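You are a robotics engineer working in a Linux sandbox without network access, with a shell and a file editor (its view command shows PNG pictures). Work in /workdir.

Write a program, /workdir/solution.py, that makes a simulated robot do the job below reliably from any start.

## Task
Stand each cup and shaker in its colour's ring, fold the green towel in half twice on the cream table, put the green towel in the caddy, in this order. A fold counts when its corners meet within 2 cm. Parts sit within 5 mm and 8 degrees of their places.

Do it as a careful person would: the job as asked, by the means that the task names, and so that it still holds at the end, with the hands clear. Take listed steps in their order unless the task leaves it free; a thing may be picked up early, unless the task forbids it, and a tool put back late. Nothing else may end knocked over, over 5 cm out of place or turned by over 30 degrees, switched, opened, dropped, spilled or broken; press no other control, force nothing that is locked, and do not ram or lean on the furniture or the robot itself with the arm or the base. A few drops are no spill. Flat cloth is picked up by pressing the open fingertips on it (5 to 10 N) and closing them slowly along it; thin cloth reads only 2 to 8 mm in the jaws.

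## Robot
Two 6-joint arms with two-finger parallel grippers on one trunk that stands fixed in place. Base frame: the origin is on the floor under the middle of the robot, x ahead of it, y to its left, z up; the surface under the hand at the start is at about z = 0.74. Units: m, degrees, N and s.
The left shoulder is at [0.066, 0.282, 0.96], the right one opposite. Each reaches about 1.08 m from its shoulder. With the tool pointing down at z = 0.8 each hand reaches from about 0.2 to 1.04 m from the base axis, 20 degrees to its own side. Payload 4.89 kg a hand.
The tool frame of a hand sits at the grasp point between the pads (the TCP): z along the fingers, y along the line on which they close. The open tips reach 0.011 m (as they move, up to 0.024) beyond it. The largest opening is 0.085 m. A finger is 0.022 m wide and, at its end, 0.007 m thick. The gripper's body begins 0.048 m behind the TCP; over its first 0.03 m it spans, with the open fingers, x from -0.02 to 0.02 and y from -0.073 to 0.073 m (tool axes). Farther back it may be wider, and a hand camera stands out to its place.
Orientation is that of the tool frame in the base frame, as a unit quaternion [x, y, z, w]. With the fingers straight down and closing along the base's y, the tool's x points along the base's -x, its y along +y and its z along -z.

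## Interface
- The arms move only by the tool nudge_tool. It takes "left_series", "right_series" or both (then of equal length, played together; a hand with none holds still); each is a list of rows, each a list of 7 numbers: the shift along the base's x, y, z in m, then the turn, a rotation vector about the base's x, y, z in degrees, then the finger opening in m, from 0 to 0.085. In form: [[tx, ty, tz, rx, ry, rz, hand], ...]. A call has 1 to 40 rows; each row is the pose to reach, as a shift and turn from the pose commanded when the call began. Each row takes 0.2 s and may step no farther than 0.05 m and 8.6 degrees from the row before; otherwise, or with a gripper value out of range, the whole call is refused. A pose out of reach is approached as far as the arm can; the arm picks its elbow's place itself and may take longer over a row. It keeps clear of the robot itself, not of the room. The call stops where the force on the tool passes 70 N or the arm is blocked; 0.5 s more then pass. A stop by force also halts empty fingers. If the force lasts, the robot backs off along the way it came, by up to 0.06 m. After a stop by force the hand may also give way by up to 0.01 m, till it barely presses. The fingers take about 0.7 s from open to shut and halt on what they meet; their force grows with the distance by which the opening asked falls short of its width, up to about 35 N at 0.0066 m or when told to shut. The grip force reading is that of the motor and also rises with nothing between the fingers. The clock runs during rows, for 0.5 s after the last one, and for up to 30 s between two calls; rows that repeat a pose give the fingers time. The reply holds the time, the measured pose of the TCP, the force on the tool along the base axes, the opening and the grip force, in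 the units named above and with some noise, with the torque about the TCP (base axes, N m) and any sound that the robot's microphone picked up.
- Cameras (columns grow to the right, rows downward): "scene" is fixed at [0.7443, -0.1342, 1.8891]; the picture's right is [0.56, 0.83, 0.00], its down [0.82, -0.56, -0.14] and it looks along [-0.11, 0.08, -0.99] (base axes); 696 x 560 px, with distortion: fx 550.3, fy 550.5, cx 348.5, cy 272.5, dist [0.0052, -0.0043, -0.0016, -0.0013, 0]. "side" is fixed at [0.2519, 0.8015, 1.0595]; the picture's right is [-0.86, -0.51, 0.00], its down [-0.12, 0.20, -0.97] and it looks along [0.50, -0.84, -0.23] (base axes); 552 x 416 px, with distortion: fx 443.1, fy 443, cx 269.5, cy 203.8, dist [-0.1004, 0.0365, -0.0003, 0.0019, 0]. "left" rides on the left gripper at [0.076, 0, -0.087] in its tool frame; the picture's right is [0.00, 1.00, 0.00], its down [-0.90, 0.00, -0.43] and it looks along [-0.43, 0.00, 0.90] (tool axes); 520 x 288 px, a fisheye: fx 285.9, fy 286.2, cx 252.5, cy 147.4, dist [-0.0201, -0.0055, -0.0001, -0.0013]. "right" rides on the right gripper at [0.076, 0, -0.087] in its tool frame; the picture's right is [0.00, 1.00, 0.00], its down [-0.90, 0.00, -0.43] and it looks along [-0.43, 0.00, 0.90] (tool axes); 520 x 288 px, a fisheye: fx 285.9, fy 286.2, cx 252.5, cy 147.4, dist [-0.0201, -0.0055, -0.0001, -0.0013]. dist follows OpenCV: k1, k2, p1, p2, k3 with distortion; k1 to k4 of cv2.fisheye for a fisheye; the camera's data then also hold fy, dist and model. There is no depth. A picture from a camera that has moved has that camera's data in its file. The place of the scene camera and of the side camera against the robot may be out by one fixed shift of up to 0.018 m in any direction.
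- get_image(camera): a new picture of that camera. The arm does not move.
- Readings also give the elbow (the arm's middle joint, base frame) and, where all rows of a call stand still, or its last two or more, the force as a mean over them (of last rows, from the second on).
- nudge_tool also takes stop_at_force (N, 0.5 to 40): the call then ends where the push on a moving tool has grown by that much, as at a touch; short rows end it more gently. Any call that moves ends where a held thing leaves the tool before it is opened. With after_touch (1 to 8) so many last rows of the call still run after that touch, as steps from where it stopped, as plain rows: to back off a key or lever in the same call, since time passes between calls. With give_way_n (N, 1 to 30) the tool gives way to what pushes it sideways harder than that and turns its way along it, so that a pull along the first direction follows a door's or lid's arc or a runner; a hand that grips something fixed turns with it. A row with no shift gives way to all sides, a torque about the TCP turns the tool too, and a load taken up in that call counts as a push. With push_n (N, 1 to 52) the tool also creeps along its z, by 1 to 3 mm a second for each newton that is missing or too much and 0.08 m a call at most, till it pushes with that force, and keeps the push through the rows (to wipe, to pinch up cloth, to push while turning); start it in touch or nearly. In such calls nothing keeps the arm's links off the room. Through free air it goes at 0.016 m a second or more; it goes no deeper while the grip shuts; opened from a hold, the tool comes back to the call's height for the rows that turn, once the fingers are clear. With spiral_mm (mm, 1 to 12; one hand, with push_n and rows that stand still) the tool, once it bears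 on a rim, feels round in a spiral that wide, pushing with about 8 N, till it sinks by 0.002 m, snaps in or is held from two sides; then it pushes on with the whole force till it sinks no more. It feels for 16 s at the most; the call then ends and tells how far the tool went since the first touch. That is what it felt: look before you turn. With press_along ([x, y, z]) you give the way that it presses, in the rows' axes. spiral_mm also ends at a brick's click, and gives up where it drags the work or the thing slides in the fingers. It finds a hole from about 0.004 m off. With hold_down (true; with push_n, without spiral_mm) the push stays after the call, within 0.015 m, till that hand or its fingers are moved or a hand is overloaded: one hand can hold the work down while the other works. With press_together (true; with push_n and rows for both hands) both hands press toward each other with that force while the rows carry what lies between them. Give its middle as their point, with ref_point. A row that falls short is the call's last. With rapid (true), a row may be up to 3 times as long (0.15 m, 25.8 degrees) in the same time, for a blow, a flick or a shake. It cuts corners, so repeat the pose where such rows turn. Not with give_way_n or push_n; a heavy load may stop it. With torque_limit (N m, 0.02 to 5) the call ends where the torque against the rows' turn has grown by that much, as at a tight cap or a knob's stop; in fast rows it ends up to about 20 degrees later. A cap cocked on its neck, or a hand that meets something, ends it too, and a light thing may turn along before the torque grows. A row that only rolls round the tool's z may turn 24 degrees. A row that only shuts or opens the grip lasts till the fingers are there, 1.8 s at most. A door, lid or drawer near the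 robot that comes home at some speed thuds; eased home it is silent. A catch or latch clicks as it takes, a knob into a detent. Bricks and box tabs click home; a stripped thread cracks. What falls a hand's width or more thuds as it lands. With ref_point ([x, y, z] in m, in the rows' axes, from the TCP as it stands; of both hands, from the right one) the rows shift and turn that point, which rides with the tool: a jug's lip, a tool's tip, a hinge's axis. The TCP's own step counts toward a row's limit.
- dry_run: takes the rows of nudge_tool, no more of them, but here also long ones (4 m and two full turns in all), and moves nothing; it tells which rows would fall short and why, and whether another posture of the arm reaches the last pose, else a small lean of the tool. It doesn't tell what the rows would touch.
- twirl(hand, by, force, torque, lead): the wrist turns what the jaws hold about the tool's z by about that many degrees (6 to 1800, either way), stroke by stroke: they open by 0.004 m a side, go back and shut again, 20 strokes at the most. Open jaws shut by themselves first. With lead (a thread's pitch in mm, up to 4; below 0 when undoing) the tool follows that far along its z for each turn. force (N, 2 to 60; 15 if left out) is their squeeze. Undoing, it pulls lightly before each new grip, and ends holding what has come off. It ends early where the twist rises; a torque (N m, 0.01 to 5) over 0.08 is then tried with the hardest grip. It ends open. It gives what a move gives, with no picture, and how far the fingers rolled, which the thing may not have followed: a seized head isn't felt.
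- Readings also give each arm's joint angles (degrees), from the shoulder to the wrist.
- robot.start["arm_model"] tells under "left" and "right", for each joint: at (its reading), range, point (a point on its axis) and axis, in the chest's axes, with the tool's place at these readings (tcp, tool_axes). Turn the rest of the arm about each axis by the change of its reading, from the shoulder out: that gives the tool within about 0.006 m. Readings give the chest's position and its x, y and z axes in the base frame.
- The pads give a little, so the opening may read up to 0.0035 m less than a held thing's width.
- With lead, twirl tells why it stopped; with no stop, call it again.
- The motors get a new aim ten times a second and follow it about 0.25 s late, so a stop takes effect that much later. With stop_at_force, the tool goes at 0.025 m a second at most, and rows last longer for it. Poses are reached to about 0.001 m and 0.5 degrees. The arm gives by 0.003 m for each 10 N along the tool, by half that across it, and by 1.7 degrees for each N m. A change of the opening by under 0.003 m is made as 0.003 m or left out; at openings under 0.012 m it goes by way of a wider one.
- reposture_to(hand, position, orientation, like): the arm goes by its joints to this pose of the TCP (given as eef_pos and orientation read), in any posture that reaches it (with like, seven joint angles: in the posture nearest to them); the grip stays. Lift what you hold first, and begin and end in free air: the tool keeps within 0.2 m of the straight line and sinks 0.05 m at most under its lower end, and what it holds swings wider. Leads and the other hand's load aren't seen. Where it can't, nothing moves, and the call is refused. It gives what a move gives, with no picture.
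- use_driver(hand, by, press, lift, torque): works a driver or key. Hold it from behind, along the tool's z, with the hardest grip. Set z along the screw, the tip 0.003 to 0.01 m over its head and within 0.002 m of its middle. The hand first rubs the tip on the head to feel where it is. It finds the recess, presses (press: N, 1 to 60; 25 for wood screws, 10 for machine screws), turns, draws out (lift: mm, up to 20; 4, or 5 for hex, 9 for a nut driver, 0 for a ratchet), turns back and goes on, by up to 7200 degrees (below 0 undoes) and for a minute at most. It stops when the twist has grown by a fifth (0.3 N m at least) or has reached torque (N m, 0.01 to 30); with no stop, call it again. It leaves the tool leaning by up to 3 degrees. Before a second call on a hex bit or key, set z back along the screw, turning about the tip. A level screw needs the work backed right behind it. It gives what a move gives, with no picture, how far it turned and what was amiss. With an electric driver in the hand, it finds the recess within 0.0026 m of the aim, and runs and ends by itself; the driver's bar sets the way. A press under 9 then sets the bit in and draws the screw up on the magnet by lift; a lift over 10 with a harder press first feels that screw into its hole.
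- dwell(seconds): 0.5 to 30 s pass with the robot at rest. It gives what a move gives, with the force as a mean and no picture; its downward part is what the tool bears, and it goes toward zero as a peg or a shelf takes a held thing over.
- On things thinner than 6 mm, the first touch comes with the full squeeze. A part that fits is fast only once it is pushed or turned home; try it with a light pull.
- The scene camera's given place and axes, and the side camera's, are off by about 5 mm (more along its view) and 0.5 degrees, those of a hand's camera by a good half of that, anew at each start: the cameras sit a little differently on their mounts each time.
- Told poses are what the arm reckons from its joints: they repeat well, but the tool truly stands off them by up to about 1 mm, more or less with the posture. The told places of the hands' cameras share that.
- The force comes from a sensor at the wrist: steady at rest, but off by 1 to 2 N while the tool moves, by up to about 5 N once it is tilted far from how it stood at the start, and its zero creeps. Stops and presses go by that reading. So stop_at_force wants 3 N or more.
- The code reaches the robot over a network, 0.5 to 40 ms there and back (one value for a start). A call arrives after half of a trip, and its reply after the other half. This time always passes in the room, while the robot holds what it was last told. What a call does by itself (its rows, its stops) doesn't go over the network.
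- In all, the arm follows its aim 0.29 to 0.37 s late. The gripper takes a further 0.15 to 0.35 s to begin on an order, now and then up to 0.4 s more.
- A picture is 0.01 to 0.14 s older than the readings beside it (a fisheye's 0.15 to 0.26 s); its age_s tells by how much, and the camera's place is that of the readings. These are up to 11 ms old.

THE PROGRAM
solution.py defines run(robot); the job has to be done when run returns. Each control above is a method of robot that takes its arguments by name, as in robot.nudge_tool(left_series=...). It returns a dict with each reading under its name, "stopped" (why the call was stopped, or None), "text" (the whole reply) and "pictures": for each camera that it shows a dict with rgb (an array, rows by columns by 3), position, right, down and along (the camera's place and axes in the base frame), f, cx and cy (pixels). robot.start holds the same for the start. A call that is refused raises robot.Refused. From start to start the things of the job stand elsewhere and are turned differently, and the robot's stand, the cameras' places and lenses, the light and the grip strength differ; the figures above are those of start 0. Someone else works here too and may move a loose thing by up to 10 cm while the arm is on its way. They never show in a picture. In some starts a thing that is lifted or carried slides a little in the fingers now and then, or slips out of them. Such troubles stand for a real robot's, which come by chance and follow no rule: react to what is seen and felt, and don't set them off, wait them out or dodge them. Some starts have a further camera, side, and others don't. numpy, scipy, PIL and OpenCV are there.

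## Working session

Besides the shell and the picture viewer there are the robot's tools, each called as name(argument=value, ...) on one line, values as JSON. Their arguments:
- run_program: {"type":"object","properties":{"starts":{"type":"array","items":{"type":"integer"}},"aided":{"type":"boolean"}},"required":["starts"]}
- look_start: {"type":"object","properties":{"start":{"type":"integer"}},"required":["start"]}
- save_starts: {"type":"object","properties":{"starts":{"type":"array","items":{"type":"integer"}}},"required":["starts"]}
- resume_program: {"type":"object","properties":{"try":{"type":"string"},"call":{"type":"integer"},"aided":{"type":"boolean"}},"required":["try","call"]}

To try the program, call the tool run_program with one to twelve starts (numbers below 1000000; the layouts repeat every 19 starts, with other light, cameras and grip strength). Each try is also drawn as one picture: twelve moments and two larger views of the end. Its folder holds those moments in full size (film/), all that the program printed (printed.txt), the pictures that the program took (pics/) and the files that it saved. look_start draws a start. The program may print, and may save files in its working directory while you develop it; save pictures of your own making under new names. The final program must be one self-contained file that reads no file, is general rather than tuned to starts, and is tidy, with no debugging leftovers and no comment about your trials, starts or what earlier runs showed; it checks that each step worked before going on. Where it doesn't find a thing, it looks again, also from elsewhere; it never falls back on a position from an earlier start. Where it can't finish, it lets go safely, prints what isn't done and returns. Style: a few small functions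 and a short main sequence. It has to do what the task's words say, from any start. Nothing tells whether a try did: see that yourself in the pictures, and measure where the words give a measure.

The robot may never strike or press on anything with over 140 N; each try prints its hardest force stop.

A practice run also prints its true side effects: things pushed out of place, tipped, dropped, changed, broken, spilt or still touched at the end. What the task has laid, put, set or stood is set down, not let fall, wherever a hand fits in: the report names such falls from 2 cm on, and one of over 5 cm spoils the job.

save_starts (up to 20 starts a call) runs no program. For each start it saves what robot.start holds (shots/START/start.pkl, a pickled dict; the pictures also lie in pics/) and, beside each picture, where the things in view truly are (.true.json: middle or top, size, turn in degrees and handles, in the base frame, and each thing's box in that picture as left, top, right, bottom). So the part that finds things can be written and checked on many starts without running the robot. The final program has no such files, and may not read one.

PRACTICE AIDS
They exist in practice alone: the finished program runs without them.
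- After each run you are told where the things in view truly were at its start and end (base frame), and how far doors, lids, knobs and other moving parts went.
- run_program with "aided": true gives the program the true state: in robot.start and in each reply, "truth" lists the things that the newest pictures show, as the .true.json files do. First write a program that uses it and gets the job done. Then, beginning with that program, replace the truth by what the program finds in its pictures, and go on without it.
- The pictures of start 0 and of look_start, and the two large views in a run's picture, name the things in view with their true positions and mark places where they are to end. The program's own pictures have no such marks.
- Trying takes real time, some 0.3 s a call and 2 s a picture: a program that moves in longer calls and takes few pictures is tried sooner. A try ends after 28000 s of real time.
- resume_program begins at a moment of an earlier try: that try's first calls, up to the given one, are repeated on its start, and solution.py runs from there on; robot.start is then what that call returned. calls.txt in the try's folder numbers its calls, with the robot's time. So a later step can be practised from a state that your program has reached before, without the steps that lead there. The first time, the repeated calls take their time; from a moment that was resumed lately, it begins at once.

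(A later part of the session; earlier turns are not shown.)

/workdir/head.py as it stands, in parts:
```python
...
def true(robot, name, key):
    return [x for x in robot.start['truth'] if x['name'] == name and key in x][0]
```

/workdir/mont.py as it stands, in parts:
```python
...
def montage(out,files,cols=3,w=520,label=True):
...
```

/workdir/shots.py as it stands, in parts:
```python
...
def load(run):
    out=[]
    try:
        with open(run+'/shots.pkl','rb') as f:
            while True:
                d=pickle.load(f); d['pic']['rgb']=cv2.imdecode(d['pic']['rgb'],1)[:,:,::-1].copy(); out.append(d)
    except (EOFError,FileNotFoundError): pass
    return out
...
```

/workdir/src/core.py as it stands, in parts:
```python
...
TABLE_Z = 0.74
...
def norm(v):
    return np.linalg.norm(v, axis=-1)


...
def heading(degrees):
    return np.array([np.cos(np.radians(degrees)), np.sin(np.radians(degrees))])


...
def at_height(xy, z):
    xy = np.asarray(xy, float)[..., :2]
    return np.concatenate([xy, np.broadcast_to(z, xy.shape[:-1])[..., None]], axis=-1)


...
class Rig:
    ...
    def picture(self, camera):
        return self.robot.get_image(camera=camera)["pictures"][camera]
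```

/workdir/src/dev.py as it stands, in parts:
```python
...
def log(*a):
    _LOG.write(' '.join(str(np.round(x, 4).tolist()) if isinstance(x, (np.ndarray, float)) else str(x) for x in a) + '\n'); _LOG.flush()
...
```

View /workdir/start0/pics/000_scene.png

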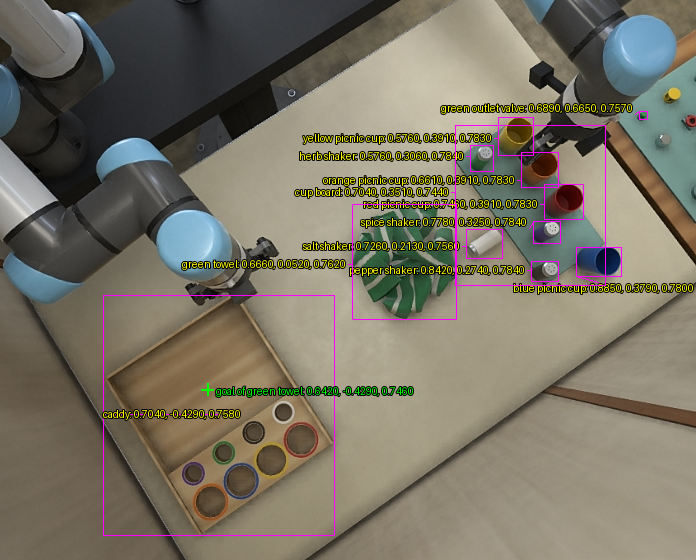

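```bash
cd /workdir && cat mont.py && python3 - <<'E'
import pickle,cv2,numpy as np
from mont import montage
ims=[]
for s in (0,7):
    d=pickle.load(open(f'runs/003_start{s}/data.pkl','rb'))
    for cam,p,t,r in d:
        if cam!='scene':
            ims.append(p['rgb'][:,:,::-1].copy()); print(s,cam,np.round(p['position'],3),np.round(p['along'],2))
montage('v/o.png',ims,3,520)
E
```

```text
import sys,cv2,numpy as np,os
def montage(out,files,cols=3,w=520,label=True):
    ims=[]
    for f in files:
        im=cv2.imread(f) if isinstance(f,str) else f
        im=cv2.resize(im,(w,int(im.shape[0]*w/im.shape[1])),interpolation=cv2.INTER_AREA if im.shape[1]>w else cv2.INTER_CUBIC)
        if label and isinstance(f,str): cv2.putText(im,os.path.basename(f)[:-4],(4,14),0,0.5,(0,255,255),1)
        ims.append(im)
    rows=[]
    for i in range(0,len(ims),cols):
        r=ims[i:i+cols]; h=max(x.shape[0] for x in r)
        r=[np.pad(x,((0,h-x.shape[0]),(0,0),(0,0))) for x in r]+[np.zeros((h,w,3),np.uint8)]*(cols-len(r))
        rows.append(np.hstack(r))
    cv2.imwrite(out,np.vstack(rows))
if __name__=='__main__':
    montage('v/o.png',sys.argv[3:],int(sys.argv[1]),int(sys.argv[2]))
0 right [ 0.624 -0.4    1.017] [ 0.43 -0.   -0.9 ]
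0 right [ 0.754 -0.298  0.987] [ 0.15 -0.41 -0.9 ]
0 right [ 0.71  -0.469  0.987] [ 0.27  0.33 -0.9 ]
0 left [0.528 0.32  1.037] [ 0.43 -0.   -0.9 ]
0 left [0.728 0.32  1.036] [ 0.43 -0.   -0.9 ]
0 left [0.704 0.376 1.037] [-0.   -0.43 -0.9 ]
7 right [ 0.573 -0.348  1.017] [ 0.43  0.   -0.9 ]
7 right [ 0.702 -0.246  0.987] [ 0.15 -0.41 -0.9 ]
7 right [ 0.66  -0.416  0.988] [ 0.28  0.33 -0.9 ]
7 left [0.478 0.372 1.037] [ 0.43 -0.   -0.9 ]
7 left [0.678 0.372 1.037] [ 0.43  0.   -0.9 ]
7 left [0.654 0.428 1.036] [ 0.   -0.43 -0.9 ]
```

View /workdir/v/o.png

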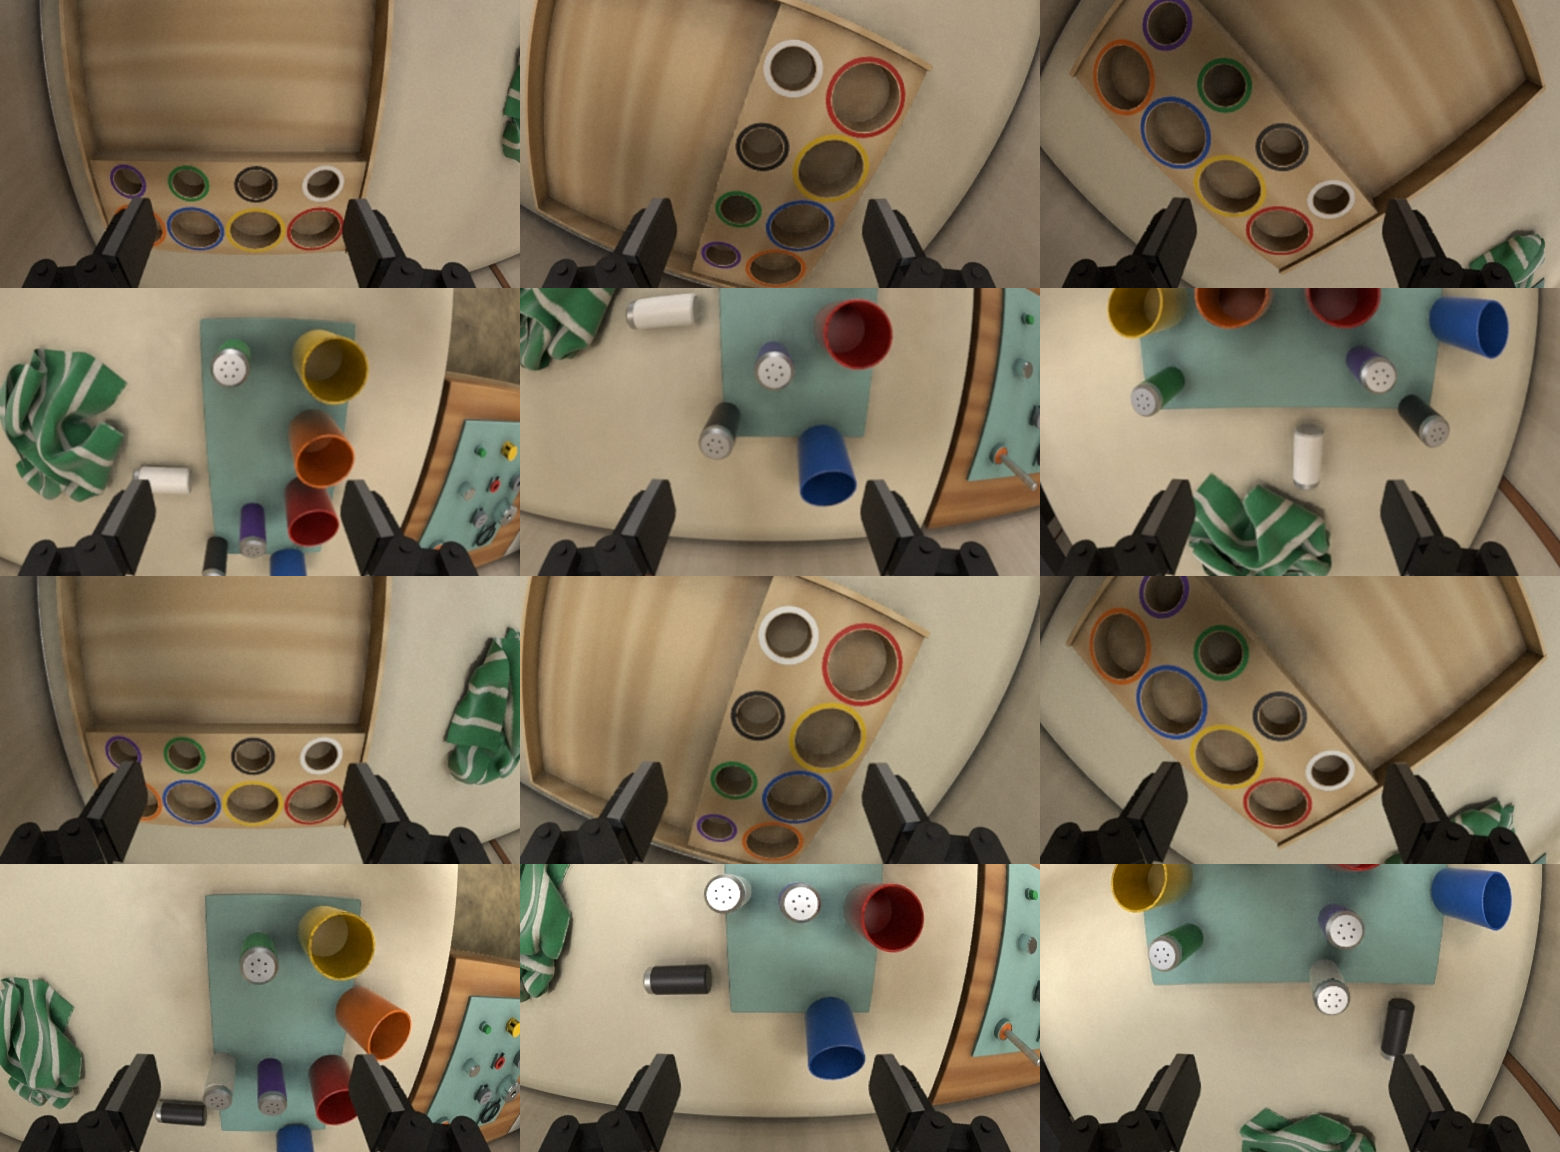

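```bash
cd /workdir && cat > src/vision.py <<'E'


# ---------------------------------------------------------------- cameras

def project(picture, points):
    """Pixels (column, row) of points in the base frame; far outside the picture if behind it."""
    d = np.asarray(points, float) - picture["position"]
    x, y, z = (d @ np.asarray(picture[axis], float) for axis in ("right", "down", "along"))
    k = [*picture.get("dist", ()), 0, 0, 0, 0, 0]
    if picture.get("model") == "fisheye":
        r = np.maximum(np.hypot(x, y), 1e-9)
        t = np.arctan2(r, z)
        s = t * (1 + t**2 * (k[0] + t**2 * (k[1] + t**2 * (k[2] + t**2 * k[3])))) / r
        u, v, seen = x * s, y * s, t < 1.3
    else:
        x, y = x / np.maximum(z, 1e-6), y / np.maximum(z, 1e-6)
        r2 = np.minimum(x * x + y * y, 2.0)
        s = 1 + r2 * (k[0] + r2 * (k[1] + r2 * k[4]))
        u = x * s + 2 * k[2] * x * y + k[3] * (r2 + 2 * x * x)
        v = y * s + k[2] * (r2 + 2 * y * y) + 2 * k[3] * x * y
        seen = r2 < 2.0
    pixels = np.stack([picture["cx"] + picture["f"] * u,
                       picture["cy"] + picture.get("fy", picture["f"]) * v], axis=-1)
    return np.where(seen[..., None], pixels, -1e4)


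def sample(image, pixels, outside=0):
    """The image's values at these pixels."""
    flat = np.asarray(pixels, np.float32).reshape(-1, 2)
    padded = np.zeros((-(-len(flat) // 1024) * 1024, 2), np.float32)
    padded[:len(flat)] = flat
    out = cv2.remap(image, padded.reshape(-1, 1024, 2), None, cv2.INTER_LINEAR,
                    borderMode=cv2.BORDER_CONSTANT, borderValue=(outside,) * 4)
    return out.reshape(len(padded), -1)[:len(flat)].reshape(np.shape(pixels)[:-1] + image.shape[2:])


class Grid:
    """A level raster over the table; its rows run along x and its columns along y."""

    def __init__(self, centre, half, cell):
        self.cell = cell
        count = np.round(2 * np.broadcast_to(half, 2) / cell).astype(int) + 1
        self.origin = np.asarray(centre, float)[:2] - (count - 1) * cell / 2
        self.xy = self.origin + np.moveaxis(np.indices(count), 0, -1) * cell

    def view(self, picture, image, z, outside=0):
        return sample(image, project(picture, at_height(self.xy, z)), outside)

    def read(self, raster, xy, outside=0):
        return sample(raster.astype(np.float32), ((np.asarray(xy) - self.origin) / self.cell)[..., ::-1], outside)
E
cat > lib.py <<'E'
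import sys,os
def load_src(*names):
    g={'__name__':'sol'}
    for n in names: exec(compile(open(f'/workdir/src/{n}.py').read(),f'/workdir/src/{n}.py','exec'),g)
    return g
E
python3 - <<'E'
import pickle,cv2,numpy as np
from lib import load_src
from mont import montage
globals().update({k:v for k,v in load_src('core','vision').items() if k!='__name__'})
ims=[]
for s in (0,7):
    d=pickle.load(open(f'runs/003_start{s}/data.pkl','rb'))
    for cam,p,t,r in d[:3]:
        c=[x for x in t if x['name']=='caddy' and 'centre' in x][0]['centre']
        g=Grid((c[0]+0.11,c[1]),(0.09,0.17),0.0006)
        im=g.view(p,p['rgb'],0.77)[:,:,::-1].copy()
        ims.append(im)
montage('v/o.png',ims,3,567)
E
```

```text
(no output)
```

View /workdir/v/o.png

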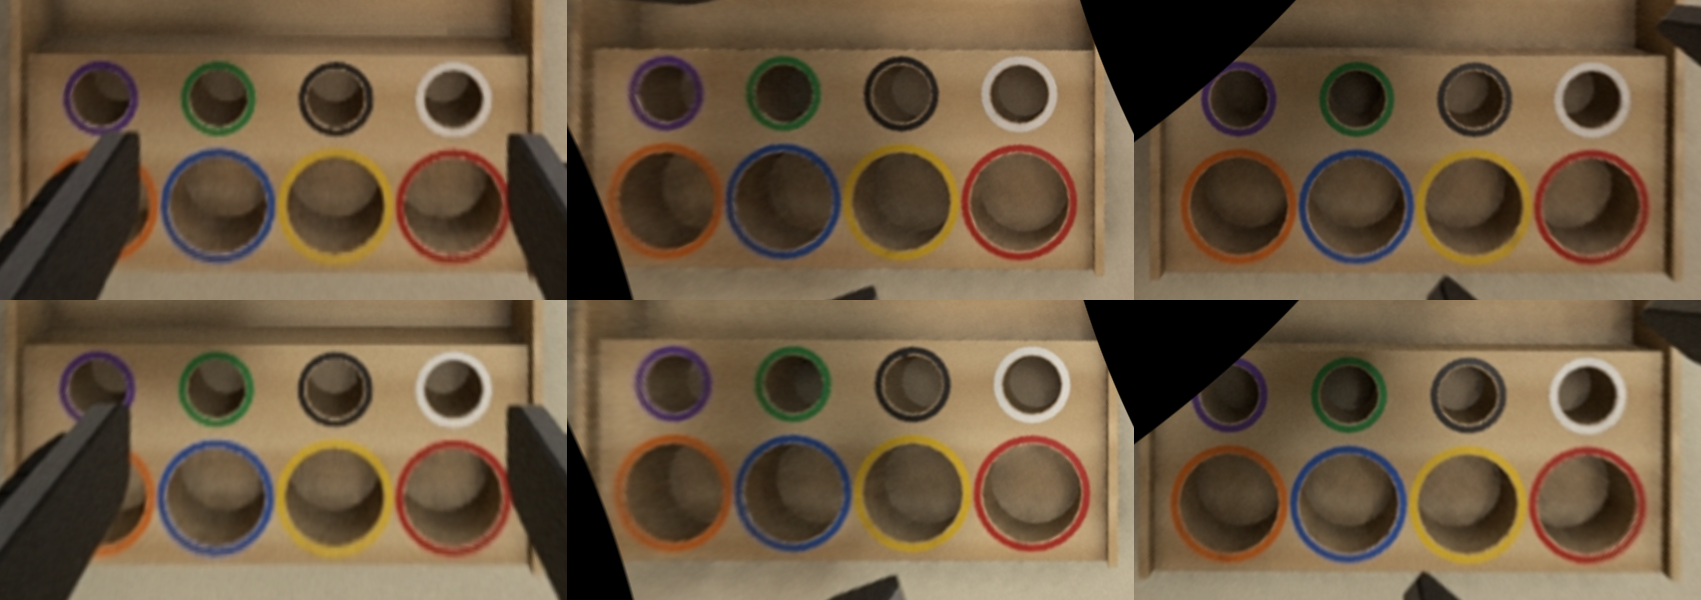

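save_starts(starts=[19,20,21,22,23,24,25,26,27,28,29,30,31,32,33,34,35,36,37,38])

```text
shots/19: start.pkl, pics/000_scene.true.json, pics/000_right.true.json, pics/000_left.true.json, pics/000_side.true.json
shots/20: start.pkl, pics/000_scene.true.json, pics/000_right.true.json, pics/000_left.true.json, pics/000_side.true.json
shots/21: start.pkl, pics/000_scene.true.json, pics/000_right.true.json, pics/000_left.true.json, pics/000_side.true.json
shots/22: start.pkl, pics/000_scene.true.json, pics/000_right.true.json, pics/000_left.true.json, pics/000_side.true.json
shots/23: start.pkl, pics/000_scene.true.json, pics/000_right.true.json, pics/000_left.true.json, pics/000_side.true.json
shots/24: start.pkl, pics/000_scene.true.json, pics/000_right.true.json, pics/000_left.true.json, pics/000_side.true.json
shots/25: start.pkl, pics/000_scene.true.json, pics/000_right.true.json, pics/000_left.true.json, pics/000_side.true.json
shots/26: start.pkl, pics/000_scene.true.json, pics/000_right.true.json, pics/000_left.true.json, pics/000_side.true.json
shots/27: start.pkl, pics/000_scene.true.json, pics/000_right.true.json, pics/000_left.true.json, pics/000_side.true.json
shots/28: start.pkl, pics/000_scene.true.json, pics/000_right.true.json, pics/000_left.true.json, pics/000_side.true.json
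shots/29: start.pkl, pics/000_scene.true.json, pics/000_right.true.json, pics/000_left.true.json, pics/000_side.true.json
shots/30: start.pkl, pics/000_scene.true.json, pics/000_right.true.json, pics/000_left.true.json, pics/000_side.true.json
shots/31: start.pkl, pics/000_scene.true.json, pics/000_right.true.json, pics/000_left.true.json, pics/000_side.true.json
shots/32: start.pkl, pics/000_scene.true.json, pics/000_right.true.json, pics/000_left.true.json, pics/000_side.true.json
shots/33: start.pkl, pics/000_scene.true.json, pics/000_right.true.json, pics/000_left.true.json, pics/000_side.true.json
shots/34: start.pkl, pics/000_scene.true.json, pics/000_right.true.json, pics/000_left.true.json, pics/000_side.true.json
shots/35: start.pkl, pics/000_scene.true.json, pics/000_right.true.json, pics/000_left.true.json, pics/000_side.true.json
shots/36: start.pkl, pics/000_scene.true.json, pics/000_right.true.json, pics/000_left.true.json, pics/000_side.true.json
shots/37: start.pkl, pics/000_scene.true.json, pics/000_right.true.json, pics/000_left.true.json, pics/000_side.true.json
shots/38: start.pkl, pics/000_scene.true.json, pics/000_right.true.json, pics/000_left.true.json, pics/000_side.true.json
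```

```bash
cd /workdir && cat > starts.py <<'E'
import pickle,json,glob
def start(n):
    s=pickle.load(open(f'/workdir/shots/{n}/start.pkl','rb')); tr={}
    for f in glob.glob(f'/workdir/shots/{n}/pics/*.true.json'):
        for x in json.load(open(f))['things']:
            tr[x['name']+(' top' if 'top' in x and x['name']=='caddy' else '')]=x
    return s,tr
E
python3 - <<'E'
from starts import start
from mont import montage
import numpy as np
ims=[]
for n in range(19,39):
    s,t=start(n); s0,t0=start(n-19)
    ims.append(s['pictures']['scene']['rgb'][:,:,::-1].copy())
    f=lambda t,k,kk: t[k][kk] if k in t else None
    print(n,f(t,'cream table','top'),f(t0,'cream table','top'),f(t,'red picnic cup','centre'),f(t0,'red picnic cup','centre'),f(t,'green towel','centre'),f(t0,'green towel','centre'),np.round(s['pictures']['scene']['position'],2))
montage('v/o.png',ims,5,320)
E
```

```text
19 [0.639, -0.039, 0.74] [0.639, -0.039, 0.74] [0.746, 0.391, 0.783] [0.746, 0.391, 0.783] [0.666, 0.052, 0.762] [0.666, 0.052, 0.762] [ 0.74 -0.24  1.88]
20 [0.639, -0.039, 0.74] [0.639, -0.039, 0.74] [0.777, 0.386, 0.783] [0.777, 0.386, 0.783] [0.699, -0.051, 0.763] [0.699, -0.051, 0.763] [ 0.85 -0.35  1.83]
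21 [0.589, -0.139, 0.74] [0.589, -0.139, 0.74] [0.702, 0.319, 0.783] [0.702, 0.319, 0.783] [0.665, -0.093, 0.762] [0.665, -0.093, 0.762] [ 0.82 -0.25  1.88]
22 [0.639, -0.139, 0.74] [0.639, -0.139, 0.74] [0.744, 0.344, 0.781] [0.744, 0.344, 0.781] [0.731, -0.136, 0.762] [0.731, -0.136, 0.762] [ 0.67 -0.37  1.9 ]
23 [0.639, -0.139, 0.74] [0.639, -0.139, 0.74] [0.746, 0.291, 0.783] [0.746, 0.291, 0.783] [0.712, -0.084, 0.762] [0.712, -0.085, 0.762] [ 0.66 -0.29  1.89]
24 [0.639, -0.039, 0.74] [0.639, -0.039, 0.74] [0.745, 0.447, 0.78] [0.745, 0.447, 0.78] [0.708, -0.006, 0.759] [0.708, -0.006, 0.759] [ 0.81 -0.28  1.88]
25 [0.639, -0.189, 0.74] [0.639, -0.189, 0.74] [0.752, 0.282, 0.783] [0.752, 0.282, 0.783] [0.725, -0.101, 0.762] [0.725, -0.101, 0.762] [0.67 0.72 1.73]
26 [0.589, 0.011, 0.74] [0.589, 0.011, 0.74] [0.701, 0.466, 0.783] [0.701, 0.466, 0.783] [0.692, 0.011, 0.76] [0.692, 0.011, 0.76] [ 0.78 -0.3   1.86]
27 [0.639, -0.039, 0.74] [0.639, -0.039, 0.74] [0.793, 0.394, 0.783] [0.793, 0.394, 0.783] [0.685, -0.034, 0.762] [0.685, -0.034, 0.762] [ 0.8  -0.12  1.91]
28 [0.589, 0.011, 0.74] [0.589, 0.011, 0.74] [0.695, 0.433, 0.783] [0.695, 0.433, 0.783] [0.657, 0.007, 0.762] [0.657, 0.007, 0.762] [ 0.64 -0.34  1.86]
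29 [0.589, 0.011, 0.74] [0.589, 0.011, 0.74] [0.695, 0.442, 0.783] [0.695, 0.442, 0.783] [0.649, 0.016, 0.761] [0.649, 0.016, 0.761] [ 0.76 -0.26  1.87]
30 [0.689, 0.011, 0.74] [0.689, 0.011, 0.74] [0.82, 0.471, 0.783] [0.82, 0.471, 0.783] [0.738, 0.013, 0.762] [0.738, 0.013, 0.762] [0.89 0.23 1.87]
31 [0.689, -0.089, 0.74] [0.689, -0.089, 0.74] [0.8, 0.398, 0.78] [0.8, 0.398, 0.78] [0.794, -0.071, 0.762] [0.794, -0.071, 0.762] [ 0.88 -0.08  1.91]
32 [0.739, -0.189, 0.74] [0.739, -0.189, 0.74] [0.863, 0.195, 0.783] [0.863, 0.195, 0.783] [0.798, -0.204, 0.763] [0.798, -0.204, 0.763] [ 0.99 -0.41  1.87]
33 [0.689, -0.039, 0.74] [0.689, -0.039, 0.74] [0.851, 0.435, 0.78] [0.851, 0.435, 0.78] [0.713, -0.018, 0.763] [0.713, -0.018, 0.763] [ 0.74 -0.41  1.85]
34 [0.589, -0.189, 0.74] [0.589, -0.189, 0.74] [0.696, 0.241, 0.783] [0.696, 0.241, 0.783] [0.642, -0.162, 0.763] [0.642, -0.162, 0.763] [ 0.53 -0.41  1.89]
35 [0.689, 0.011, 0.74] [0.689, 0.011, 0.74] [0.808, 0.441, 0.783] [0.808, 0.441, 0.783] [0.728, 0.09, 0.761] [0.728, 0.09, 0.761] [0.97 0.13 1.86]
36 [0.589, -0.089, 0.74] [0.589, -0.089, 0.74] [0.804, 0.231, 0.783] [0.804, 0.231, 0.783] [0.657, -0.046, 0.763] [0.657, -0.046, 0.763] [ 0.52 -0.15  1.9 ]
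37 [0.639, -0.089, 0.74] [0.639, -0.089, 0.74] [0.792, 0.348, 0.783] [0.792, 0.348, 0.783] [0.729, -0.004, 0.762] [0.729, -0.004, 0.762] [ 0.75 -0.38  1.87]
38 [0.639, -0.039, 0.74] [0.639, -0.039, 0.74] [0.746, 0.391, 0.783] [0.746, 0.391, 0.783] [0.666, 0.052, 0.762] [0.666, 0.052, 0.762] [ 0.73 -0.13  1.89]
```

View /workdir/v/o.png

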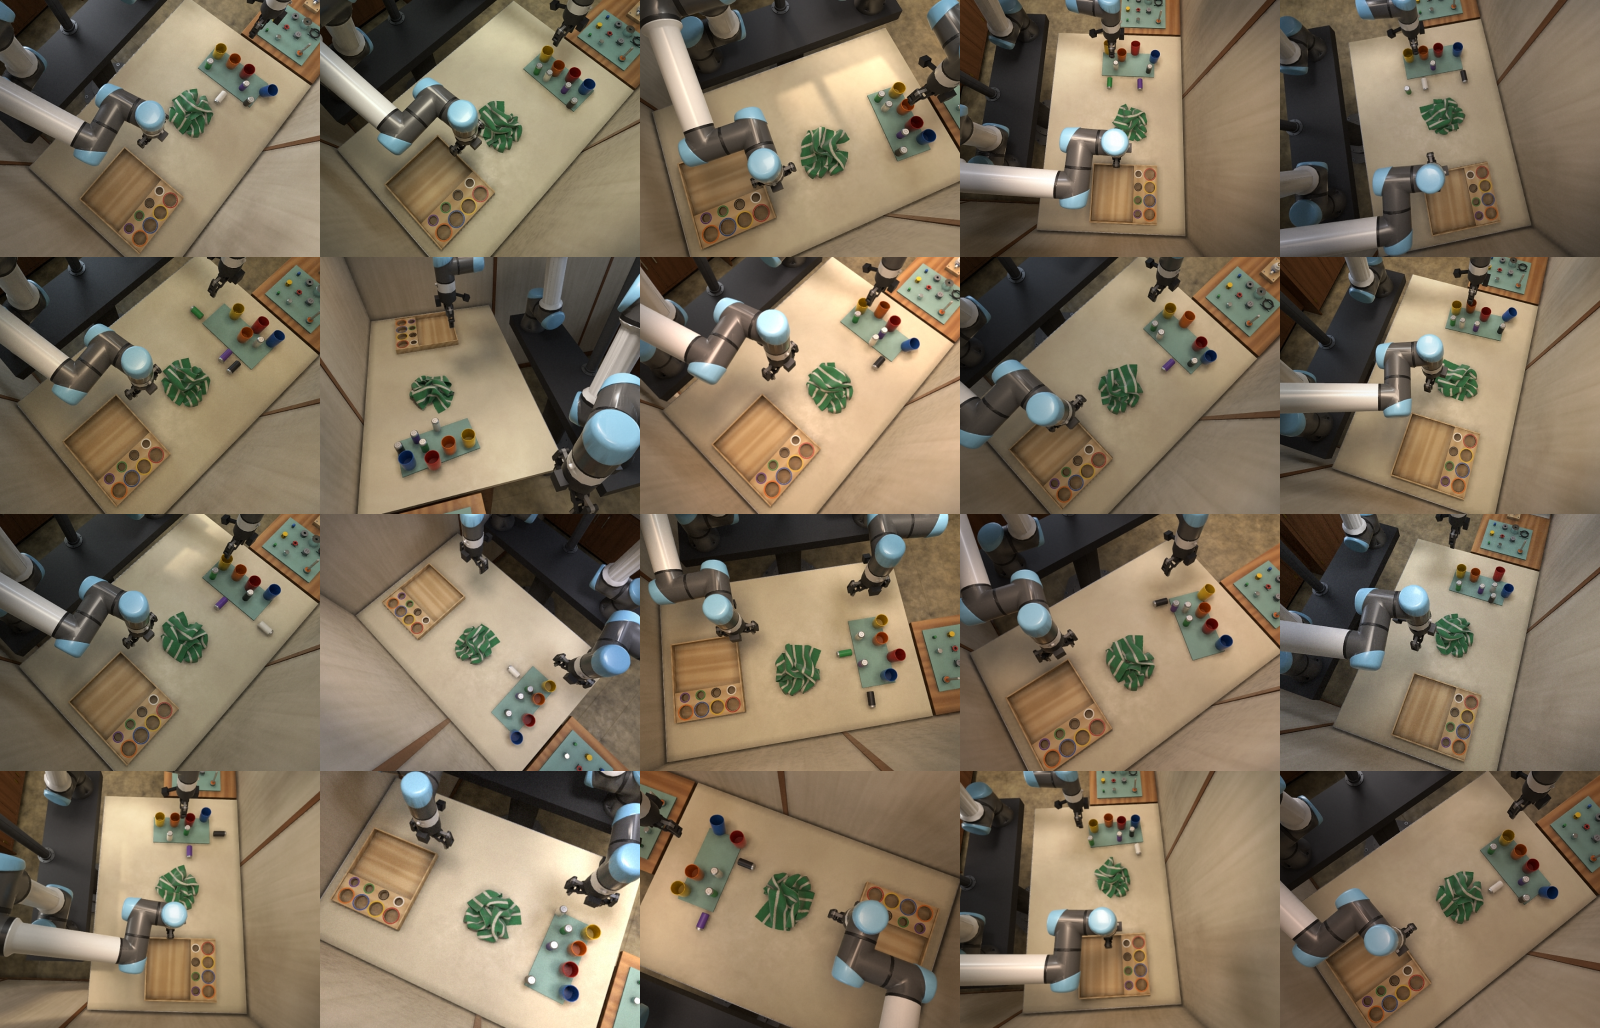

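```bash
cd /workdir && cat > t_table.py <<'E'
import numpy as np,cv2
from lib import load_src
from starts import start
globals().update({k:v for k,v in load_src('core','vision').items() if k!='__name__'})
TABLE_HALF=np.array([0.4,0.6])
def find_table(picture):
    grid = Grid((0.65, 0.0), (0.7, 1.0), 0.004)
    shade = np.log(picture["rgb"].astype(np.float32).mean(axis=2) + 10)
    top = grid.view(picture, shade, TABLE_Z, np.nan)
    centre = []
    for axis, half in enumerate(TABLE_HALF):
        lines = np.moveaxis(top, axis, 0)
        rise = np.nan_to_num(np.clip(lines[2:] - lines[:-2], -0.2, 0.2)).sum(axis=1)
        span = round(2 * half / grid.cell)
        sc=rise[:-span] - rise[span:]
        k=np.argmax(sc); s2=sc.copy(); s2[max(k-5,0):k+6]=0
        centre.append(grid.origin[axis] + (k + 1) * grid.cell + half); Q.append(s2.max()/sc.max())
    return np.array(centre)
for n in range(39):
    s,t=start(n); Q=[]
    print(n,np.round(1000*(find_table(s['pictures']['scene'])-t['cream table']['top'][:2])),np.round(Q,2),end=' | ')
E
python3 t_table.py
```

```text
0 [-5. 11.] [0.31 0.46] | 1 [ 19. -13.] [0.28 0.51] | 2 [-15.  15.] [0.64 0.54] | 3 [ 7. 19.] [0.38 0.42] | 4 [-17.  19.] [0.51 0.63] | 5 [-9. -1.] [0.46 0.39] | 6 [-1. -7.] [0.38 0.75] | 7 [-11.   5.] [0.55 0.47] | 8 [-5. -5.] [0.35 0.45] | 9 [ -7. -19.] [0.46 0.46] | 10 [  1. -15.] [0.51 0.35] | 11 [-15.  -3.] [0.41 0.47] | 12 [ 1. -3.] [0.21 0.39] | 13 [-1. -3.] [0.48 0.54] | 14 [ 17. -17.] [0.44 0.49] | 15 [1. 9.] [0.55 0.43] | 16 [  5. -15.] [0.3  0.63] | 17 [-3. -3.] [0.54 0.53] | 18 [-21.  -7.] [0.51 0.5 ] | 19 [15.  3.] [0.36 0.33] | 20 [-21.  -5.] [0.32 0.39] | 21 [-3. 15.] [0.71 0.37] | 22 [-9.  3.] [0.56 0.92] | 23 [15.  3.] [0.45 0.41] | 24 [ 3. -5.] [0.6  0.52] | 25 [11. 21.] [0.39 0.62] | 26 [-15.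  17.] [0.66 0.45] | 27 [11. 15.] [0.44 0.47] | 28 [-15.  -7.] [0.45 0.38] | 29 [ 5. 21.] [0.63 0.49] | 30 [-35. -23.] [0.46 0.79] | 31 [-11. -15.] [0.35 0.43] | 32 [  3. -11.] [0.19 0.47] | 33 [-11. -25.] [0.36 0.39] | 34 [-19.   5.] [0.2  0.24] | 35 [-19. -11.] [0.64 0.59] | 36 [-3.  9.] [0.44 0.58] | 37 [ 3. 17.] [0.31 0.28] | 38 [-13.  -9.] [0.57 0.5 ] | 
```

```bash
cd /workdir && cat > t_ring.py <<'E'
import numpy as np,cv2,pickle
from lib import load_src
globals().update({k:v for k,v in load_src('core','vision').items() if k!='__name__'})
def edges(p,c,r,z):
    a=heading(np.arange(0,360,8.)).T; rr=r+np.arange(-0.004,0.00401,0.00025)
    px=project(p,at_height(c+a[:,None]*rr[None,:,None],z))
    v=sample(p['rgb'].astype(np.float32),px,np.nan)
    ok=~np.isnan(v).any((1,2))
    if ok.sum()<20: return np.zeros((0,2))
    d=np.median(v[ok,6:11].mean(1),0)-np.median(v[ok,-6:].mean(1),0)
    g=-np.gradient(v@d/(d@d),axis=1); g=np.nan_to_num(g)
    g=ndimage.gaussian_filter1d(g,2,axis=1); k=g.argmax(1); ok&=(k>1)&(k<len(rr)-2)&(g.max(1)>0.5*np.median(g.max(1)[ok]))
    i=np.nonzero(ok)[0];k=k[i]; y0,y1,y2=g[i,k-1],g[i,k],g[i,k+1]
    re=rr[k]+0.00025*0.5*(y0-y2)/(y0-2*y1+y2)
    return project(p,at_height(c+a[i]*re[:,None],z))
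def to_plane(p,px,z,guess):
    xy=guess.copy()
    for _ in range(3):
        f=project(p,at_height(xy,z)); J=np.stack([(project(p,at_height(xy+e,z))-f)/1e-4 for e in np.eye(2)*1e-4],-1)
        xy=xy+np.linalg.solve(J,(px-f)[...,None])[...,0]
    return xy
def corrected(p,o):
    R=np.array([p['right'],p['down'],p['along']]).T; q=dict(p); q['position']=np.array(p['position'])+R@o[:3]
    R2=R@Rot.from_rotvec(o[3:]).as_matrix(); q['right'],q['down'],q['along']=R2.T; return q
D=[]
for s in (0,3,5,7,10,13):
    d=pickle.load(open(f'runs/003_start{s}/data.pkl','rb'))
    c=[x for x in d[0][2] if x['name']=='caddy' and 'centre' in x][0]['centre'][:2]
    D.append((np.array(c),[x[1] for x in d[:3]]))
pat=np.array([[x,y] for x in (0.079,0.143) for y in (-0.105,-0.035,0.035,0.105)])
x=np.concatenate([pat.ravel(),[0.77,0.0225,0.0345],np.zeros(36)])
for it in range(4):
    obs=[]
    for si,(c,ps) in enumerate(D):
        for p in ps:
            q=corrected(p,x[19+6*si:25+6*si]); P=[];I=[]
            for k in range(8):
                e=edges(q,c+x[:16].reshape(8,2)[k],x[17+k//4],x[16]); P+=list(e); I+=[k]*len(e)
            obs.append((si,p,np.array(P),np.array(I)))
    def res(x):
        out=[]
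        for si,p,P,I in obs:
            q=corrected(p,x[19+6*si:25+6*si]); cc=D[si][0]+x[:16].reshape(8,2)[I]
            out.append((norm(to_plane(q,P,x[16],cc)-cc)-x[17+I//4])/0.0004)
        o=x[19:].reshape(6,6)
        return np.concatenate(out+[(o[:,:3]/0.002).ravel(),(o[:,3:]/0.004).ravel()])
    r=least_squares(res,x,loss='soft_l1',x_scale=0.001,max_nfev=8); x=r.x
    print(np.median(abs(r.fun))*0.4,np.round(x[16:19],4))
print(np.round(x[:16].reshape(8,2),4)); print(np.round(x[19:].reshape(6,6)*[1000,1000,1000,57,57,57],2))
E
time python3 t_ring.py
```

```text
0.6800816856555105 [0.7737 0.0219 0.0338]
0.5341644949297327 [0.7726 0.0222 0.0342]
0.40926045478717477 [0.77   0.0223 0.0344]
0.4071131751901373 [0.7678 0.0222 0.0343]
[[ 0.0764 -0.105 ]
 [ 0.0759 -0.0348]
 [ 0.0754  0.0354]
 [ 0.0749  0.1055]
 [ 0.1405 -0.1047]
 [ 0.1401 -0.0345]
 [ 0.1397  0.0356]
 [ 0.1391  0.106 ]]
[[-0.31 -6.87  4.73 -0.57  0.57 -0.71]
 [ 3.11 -1.31  4.29 -0.03 -0.04 -0.58]
 [-2.9   3.03  3.57  0.06  0.31 -0.57]
 [ 3.03  1.41  8.51 -0.02  0.22 -0.36]
 [-1.42  1.04  2.27  0.15  0.59 -0.63]
 [-2.01  1.97  3.32  0.47  0.02 -0.41]]
real	0m12.592s
user	0m15.255s
sys	0m0.068s
```

```bash
cd /workdir && cat > t_col.py <<'E'
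import numpy as np,cv2,pickle
from lib import load_src
from starts import start
from mont import montage
globals().update({k:v for k,v in load_src('core','vision').items() if k!='__name__'})
def feat(rgb):
    l=np.log(rgb.astype(np.float32)+6); return np.stack([l[...,0]-l[...,1],l[...,2]-l[...,1],l.mean(-1)],-1)
S={}; ims=[]
for n in range(39):
    s,t=start(n)
    for cam in ('left','right'):
        p=s['pictures'][cam]; f=feat(p['rgb']); T=np.array(t['cream table']['top'][:2])
        g=Grid(T,(0.38,0.58),0.01); v=g.view(p,f,0.74,np.nan).reshape(-1,3); v=v[~np.isnan(v[:,0])]
        m=v[(v[:,2]>np.percentile(v[:,2],90)-0.4)&(abs(v[:,0]-0.08)<0.14)&(abs(v[:,1]+0.2)<0.2)]
        w=np.median(m,0); S.setdefault('white '+cam,[]).append(w)
        if cam=='left': ims.append(p['rgb'][:,:,::-1].copy())
        for k,x in t.items():
            if ('cup' in k or 'shaker' in k) and cam=='left' and 'board' not in k:
                c=np.array(x['centre']); 
                if 'shaker' in k and x['tilt']<45:
                    top=c+[0,0,0.036]+np.random.randn(30,3)*[0.004,0.004,0]
                    px=project(p,top)
                    if (px[:,1]<190).all():
                        vv=np.median(sample(f,px,np.nan),0)-w
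                        if not np.isnan(vv[0]): S.setdefault('cap',[]).append(vv)
                    if norm((c-p['position'])[:2])<0.15: continue
                    c=c-[0,0,0.015]
                px=project(p,c+np.random.randn(30,3)*0.004)
                if (px[:,1]>190).any() and (abs(px[:,0]-252)>70).any(): continue
                vv=np.median(sample(f,px,np.nan),0)-w
                if not np.isnan(vv[0]): S.setdefault(k,[]).append(vv)
            if k=='cup board' and cam=='left':
                vv=sample(f,project(p,np.array(x['centre'])+np.random.randn(100,3)*[0.06,0.02,0]),np.nan); vv=vv[~np.isnan(vv[:,0])]
                if len(vv)>50: S.setdefault(k,[]).append(np.median(vv,0)-w)
for k,v in S.items():
    v=np.array(v); print(k,len(v),*np.round(np.percentile(v,[10,50,90],axis=0),2))
montage('v/o.png',ims[19:39],5,320)
E
python3 t_col.py
```

```text
white left 39 [ 0.05 -0.23  4.97] [ 0.11 -0.21  5.11] [ 0.15 -0.15  5.32]
red picnic cup 30 [ 0.9  -0.01 -1.86] [ 0.98  0.05 -1.38] [ 1.3   0.07 -1.06]
yellow picnic cup 34 [ 0.14 -1.1  -1.1 ] [ 0.17 -0.72 -0.87] [ 0.2  -0.44 -0.64]
blue picnic cup 26 [-0.64  0.64 -1.25] [-0.57  0.7  -1.06] [-0.45  0.73 -0.73]
orange picnic cup 34 [ 0.49 -0.85 -1.63] [ 0.58 -0.51 -1.21] [ 0.71 -0.2  -0.81]
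salt shaker 22 [-0.1   0.04 -0.46] [-0.06  0.1  -0.  ] [-0.01  0.13  0.21]
pepper shaker 32 [-0.2   0.06 -1.57] [-0.09  0.09 -1.42] [-0.01  0.15 -0.94]
cap 54 [-0.11  0.11 -0.12] [-0.04  0.13  0.11] [-0.03  0.17  0.39]
spice shaker 30 [ 0.09  0.61 -1.04] [ 0.18  0.76 -0.89] [ 0.23  0.82 -0.41]
cup board 37 [-0.26  0.05 -0.5 ] [-0.24  0.07 -0.37] [-0.19  0.09 -0.16]
white right 39 [ 0.08 -0.24  4.98] [ 0.12 -0.2   5.12] [ 0.15 -0.14  5.33]
herb shaker 12 [-0.77 -0.41 -1.12] [-0.64 -0.34 -0.68] [-0.54 -0.27 -0.5 ]
```

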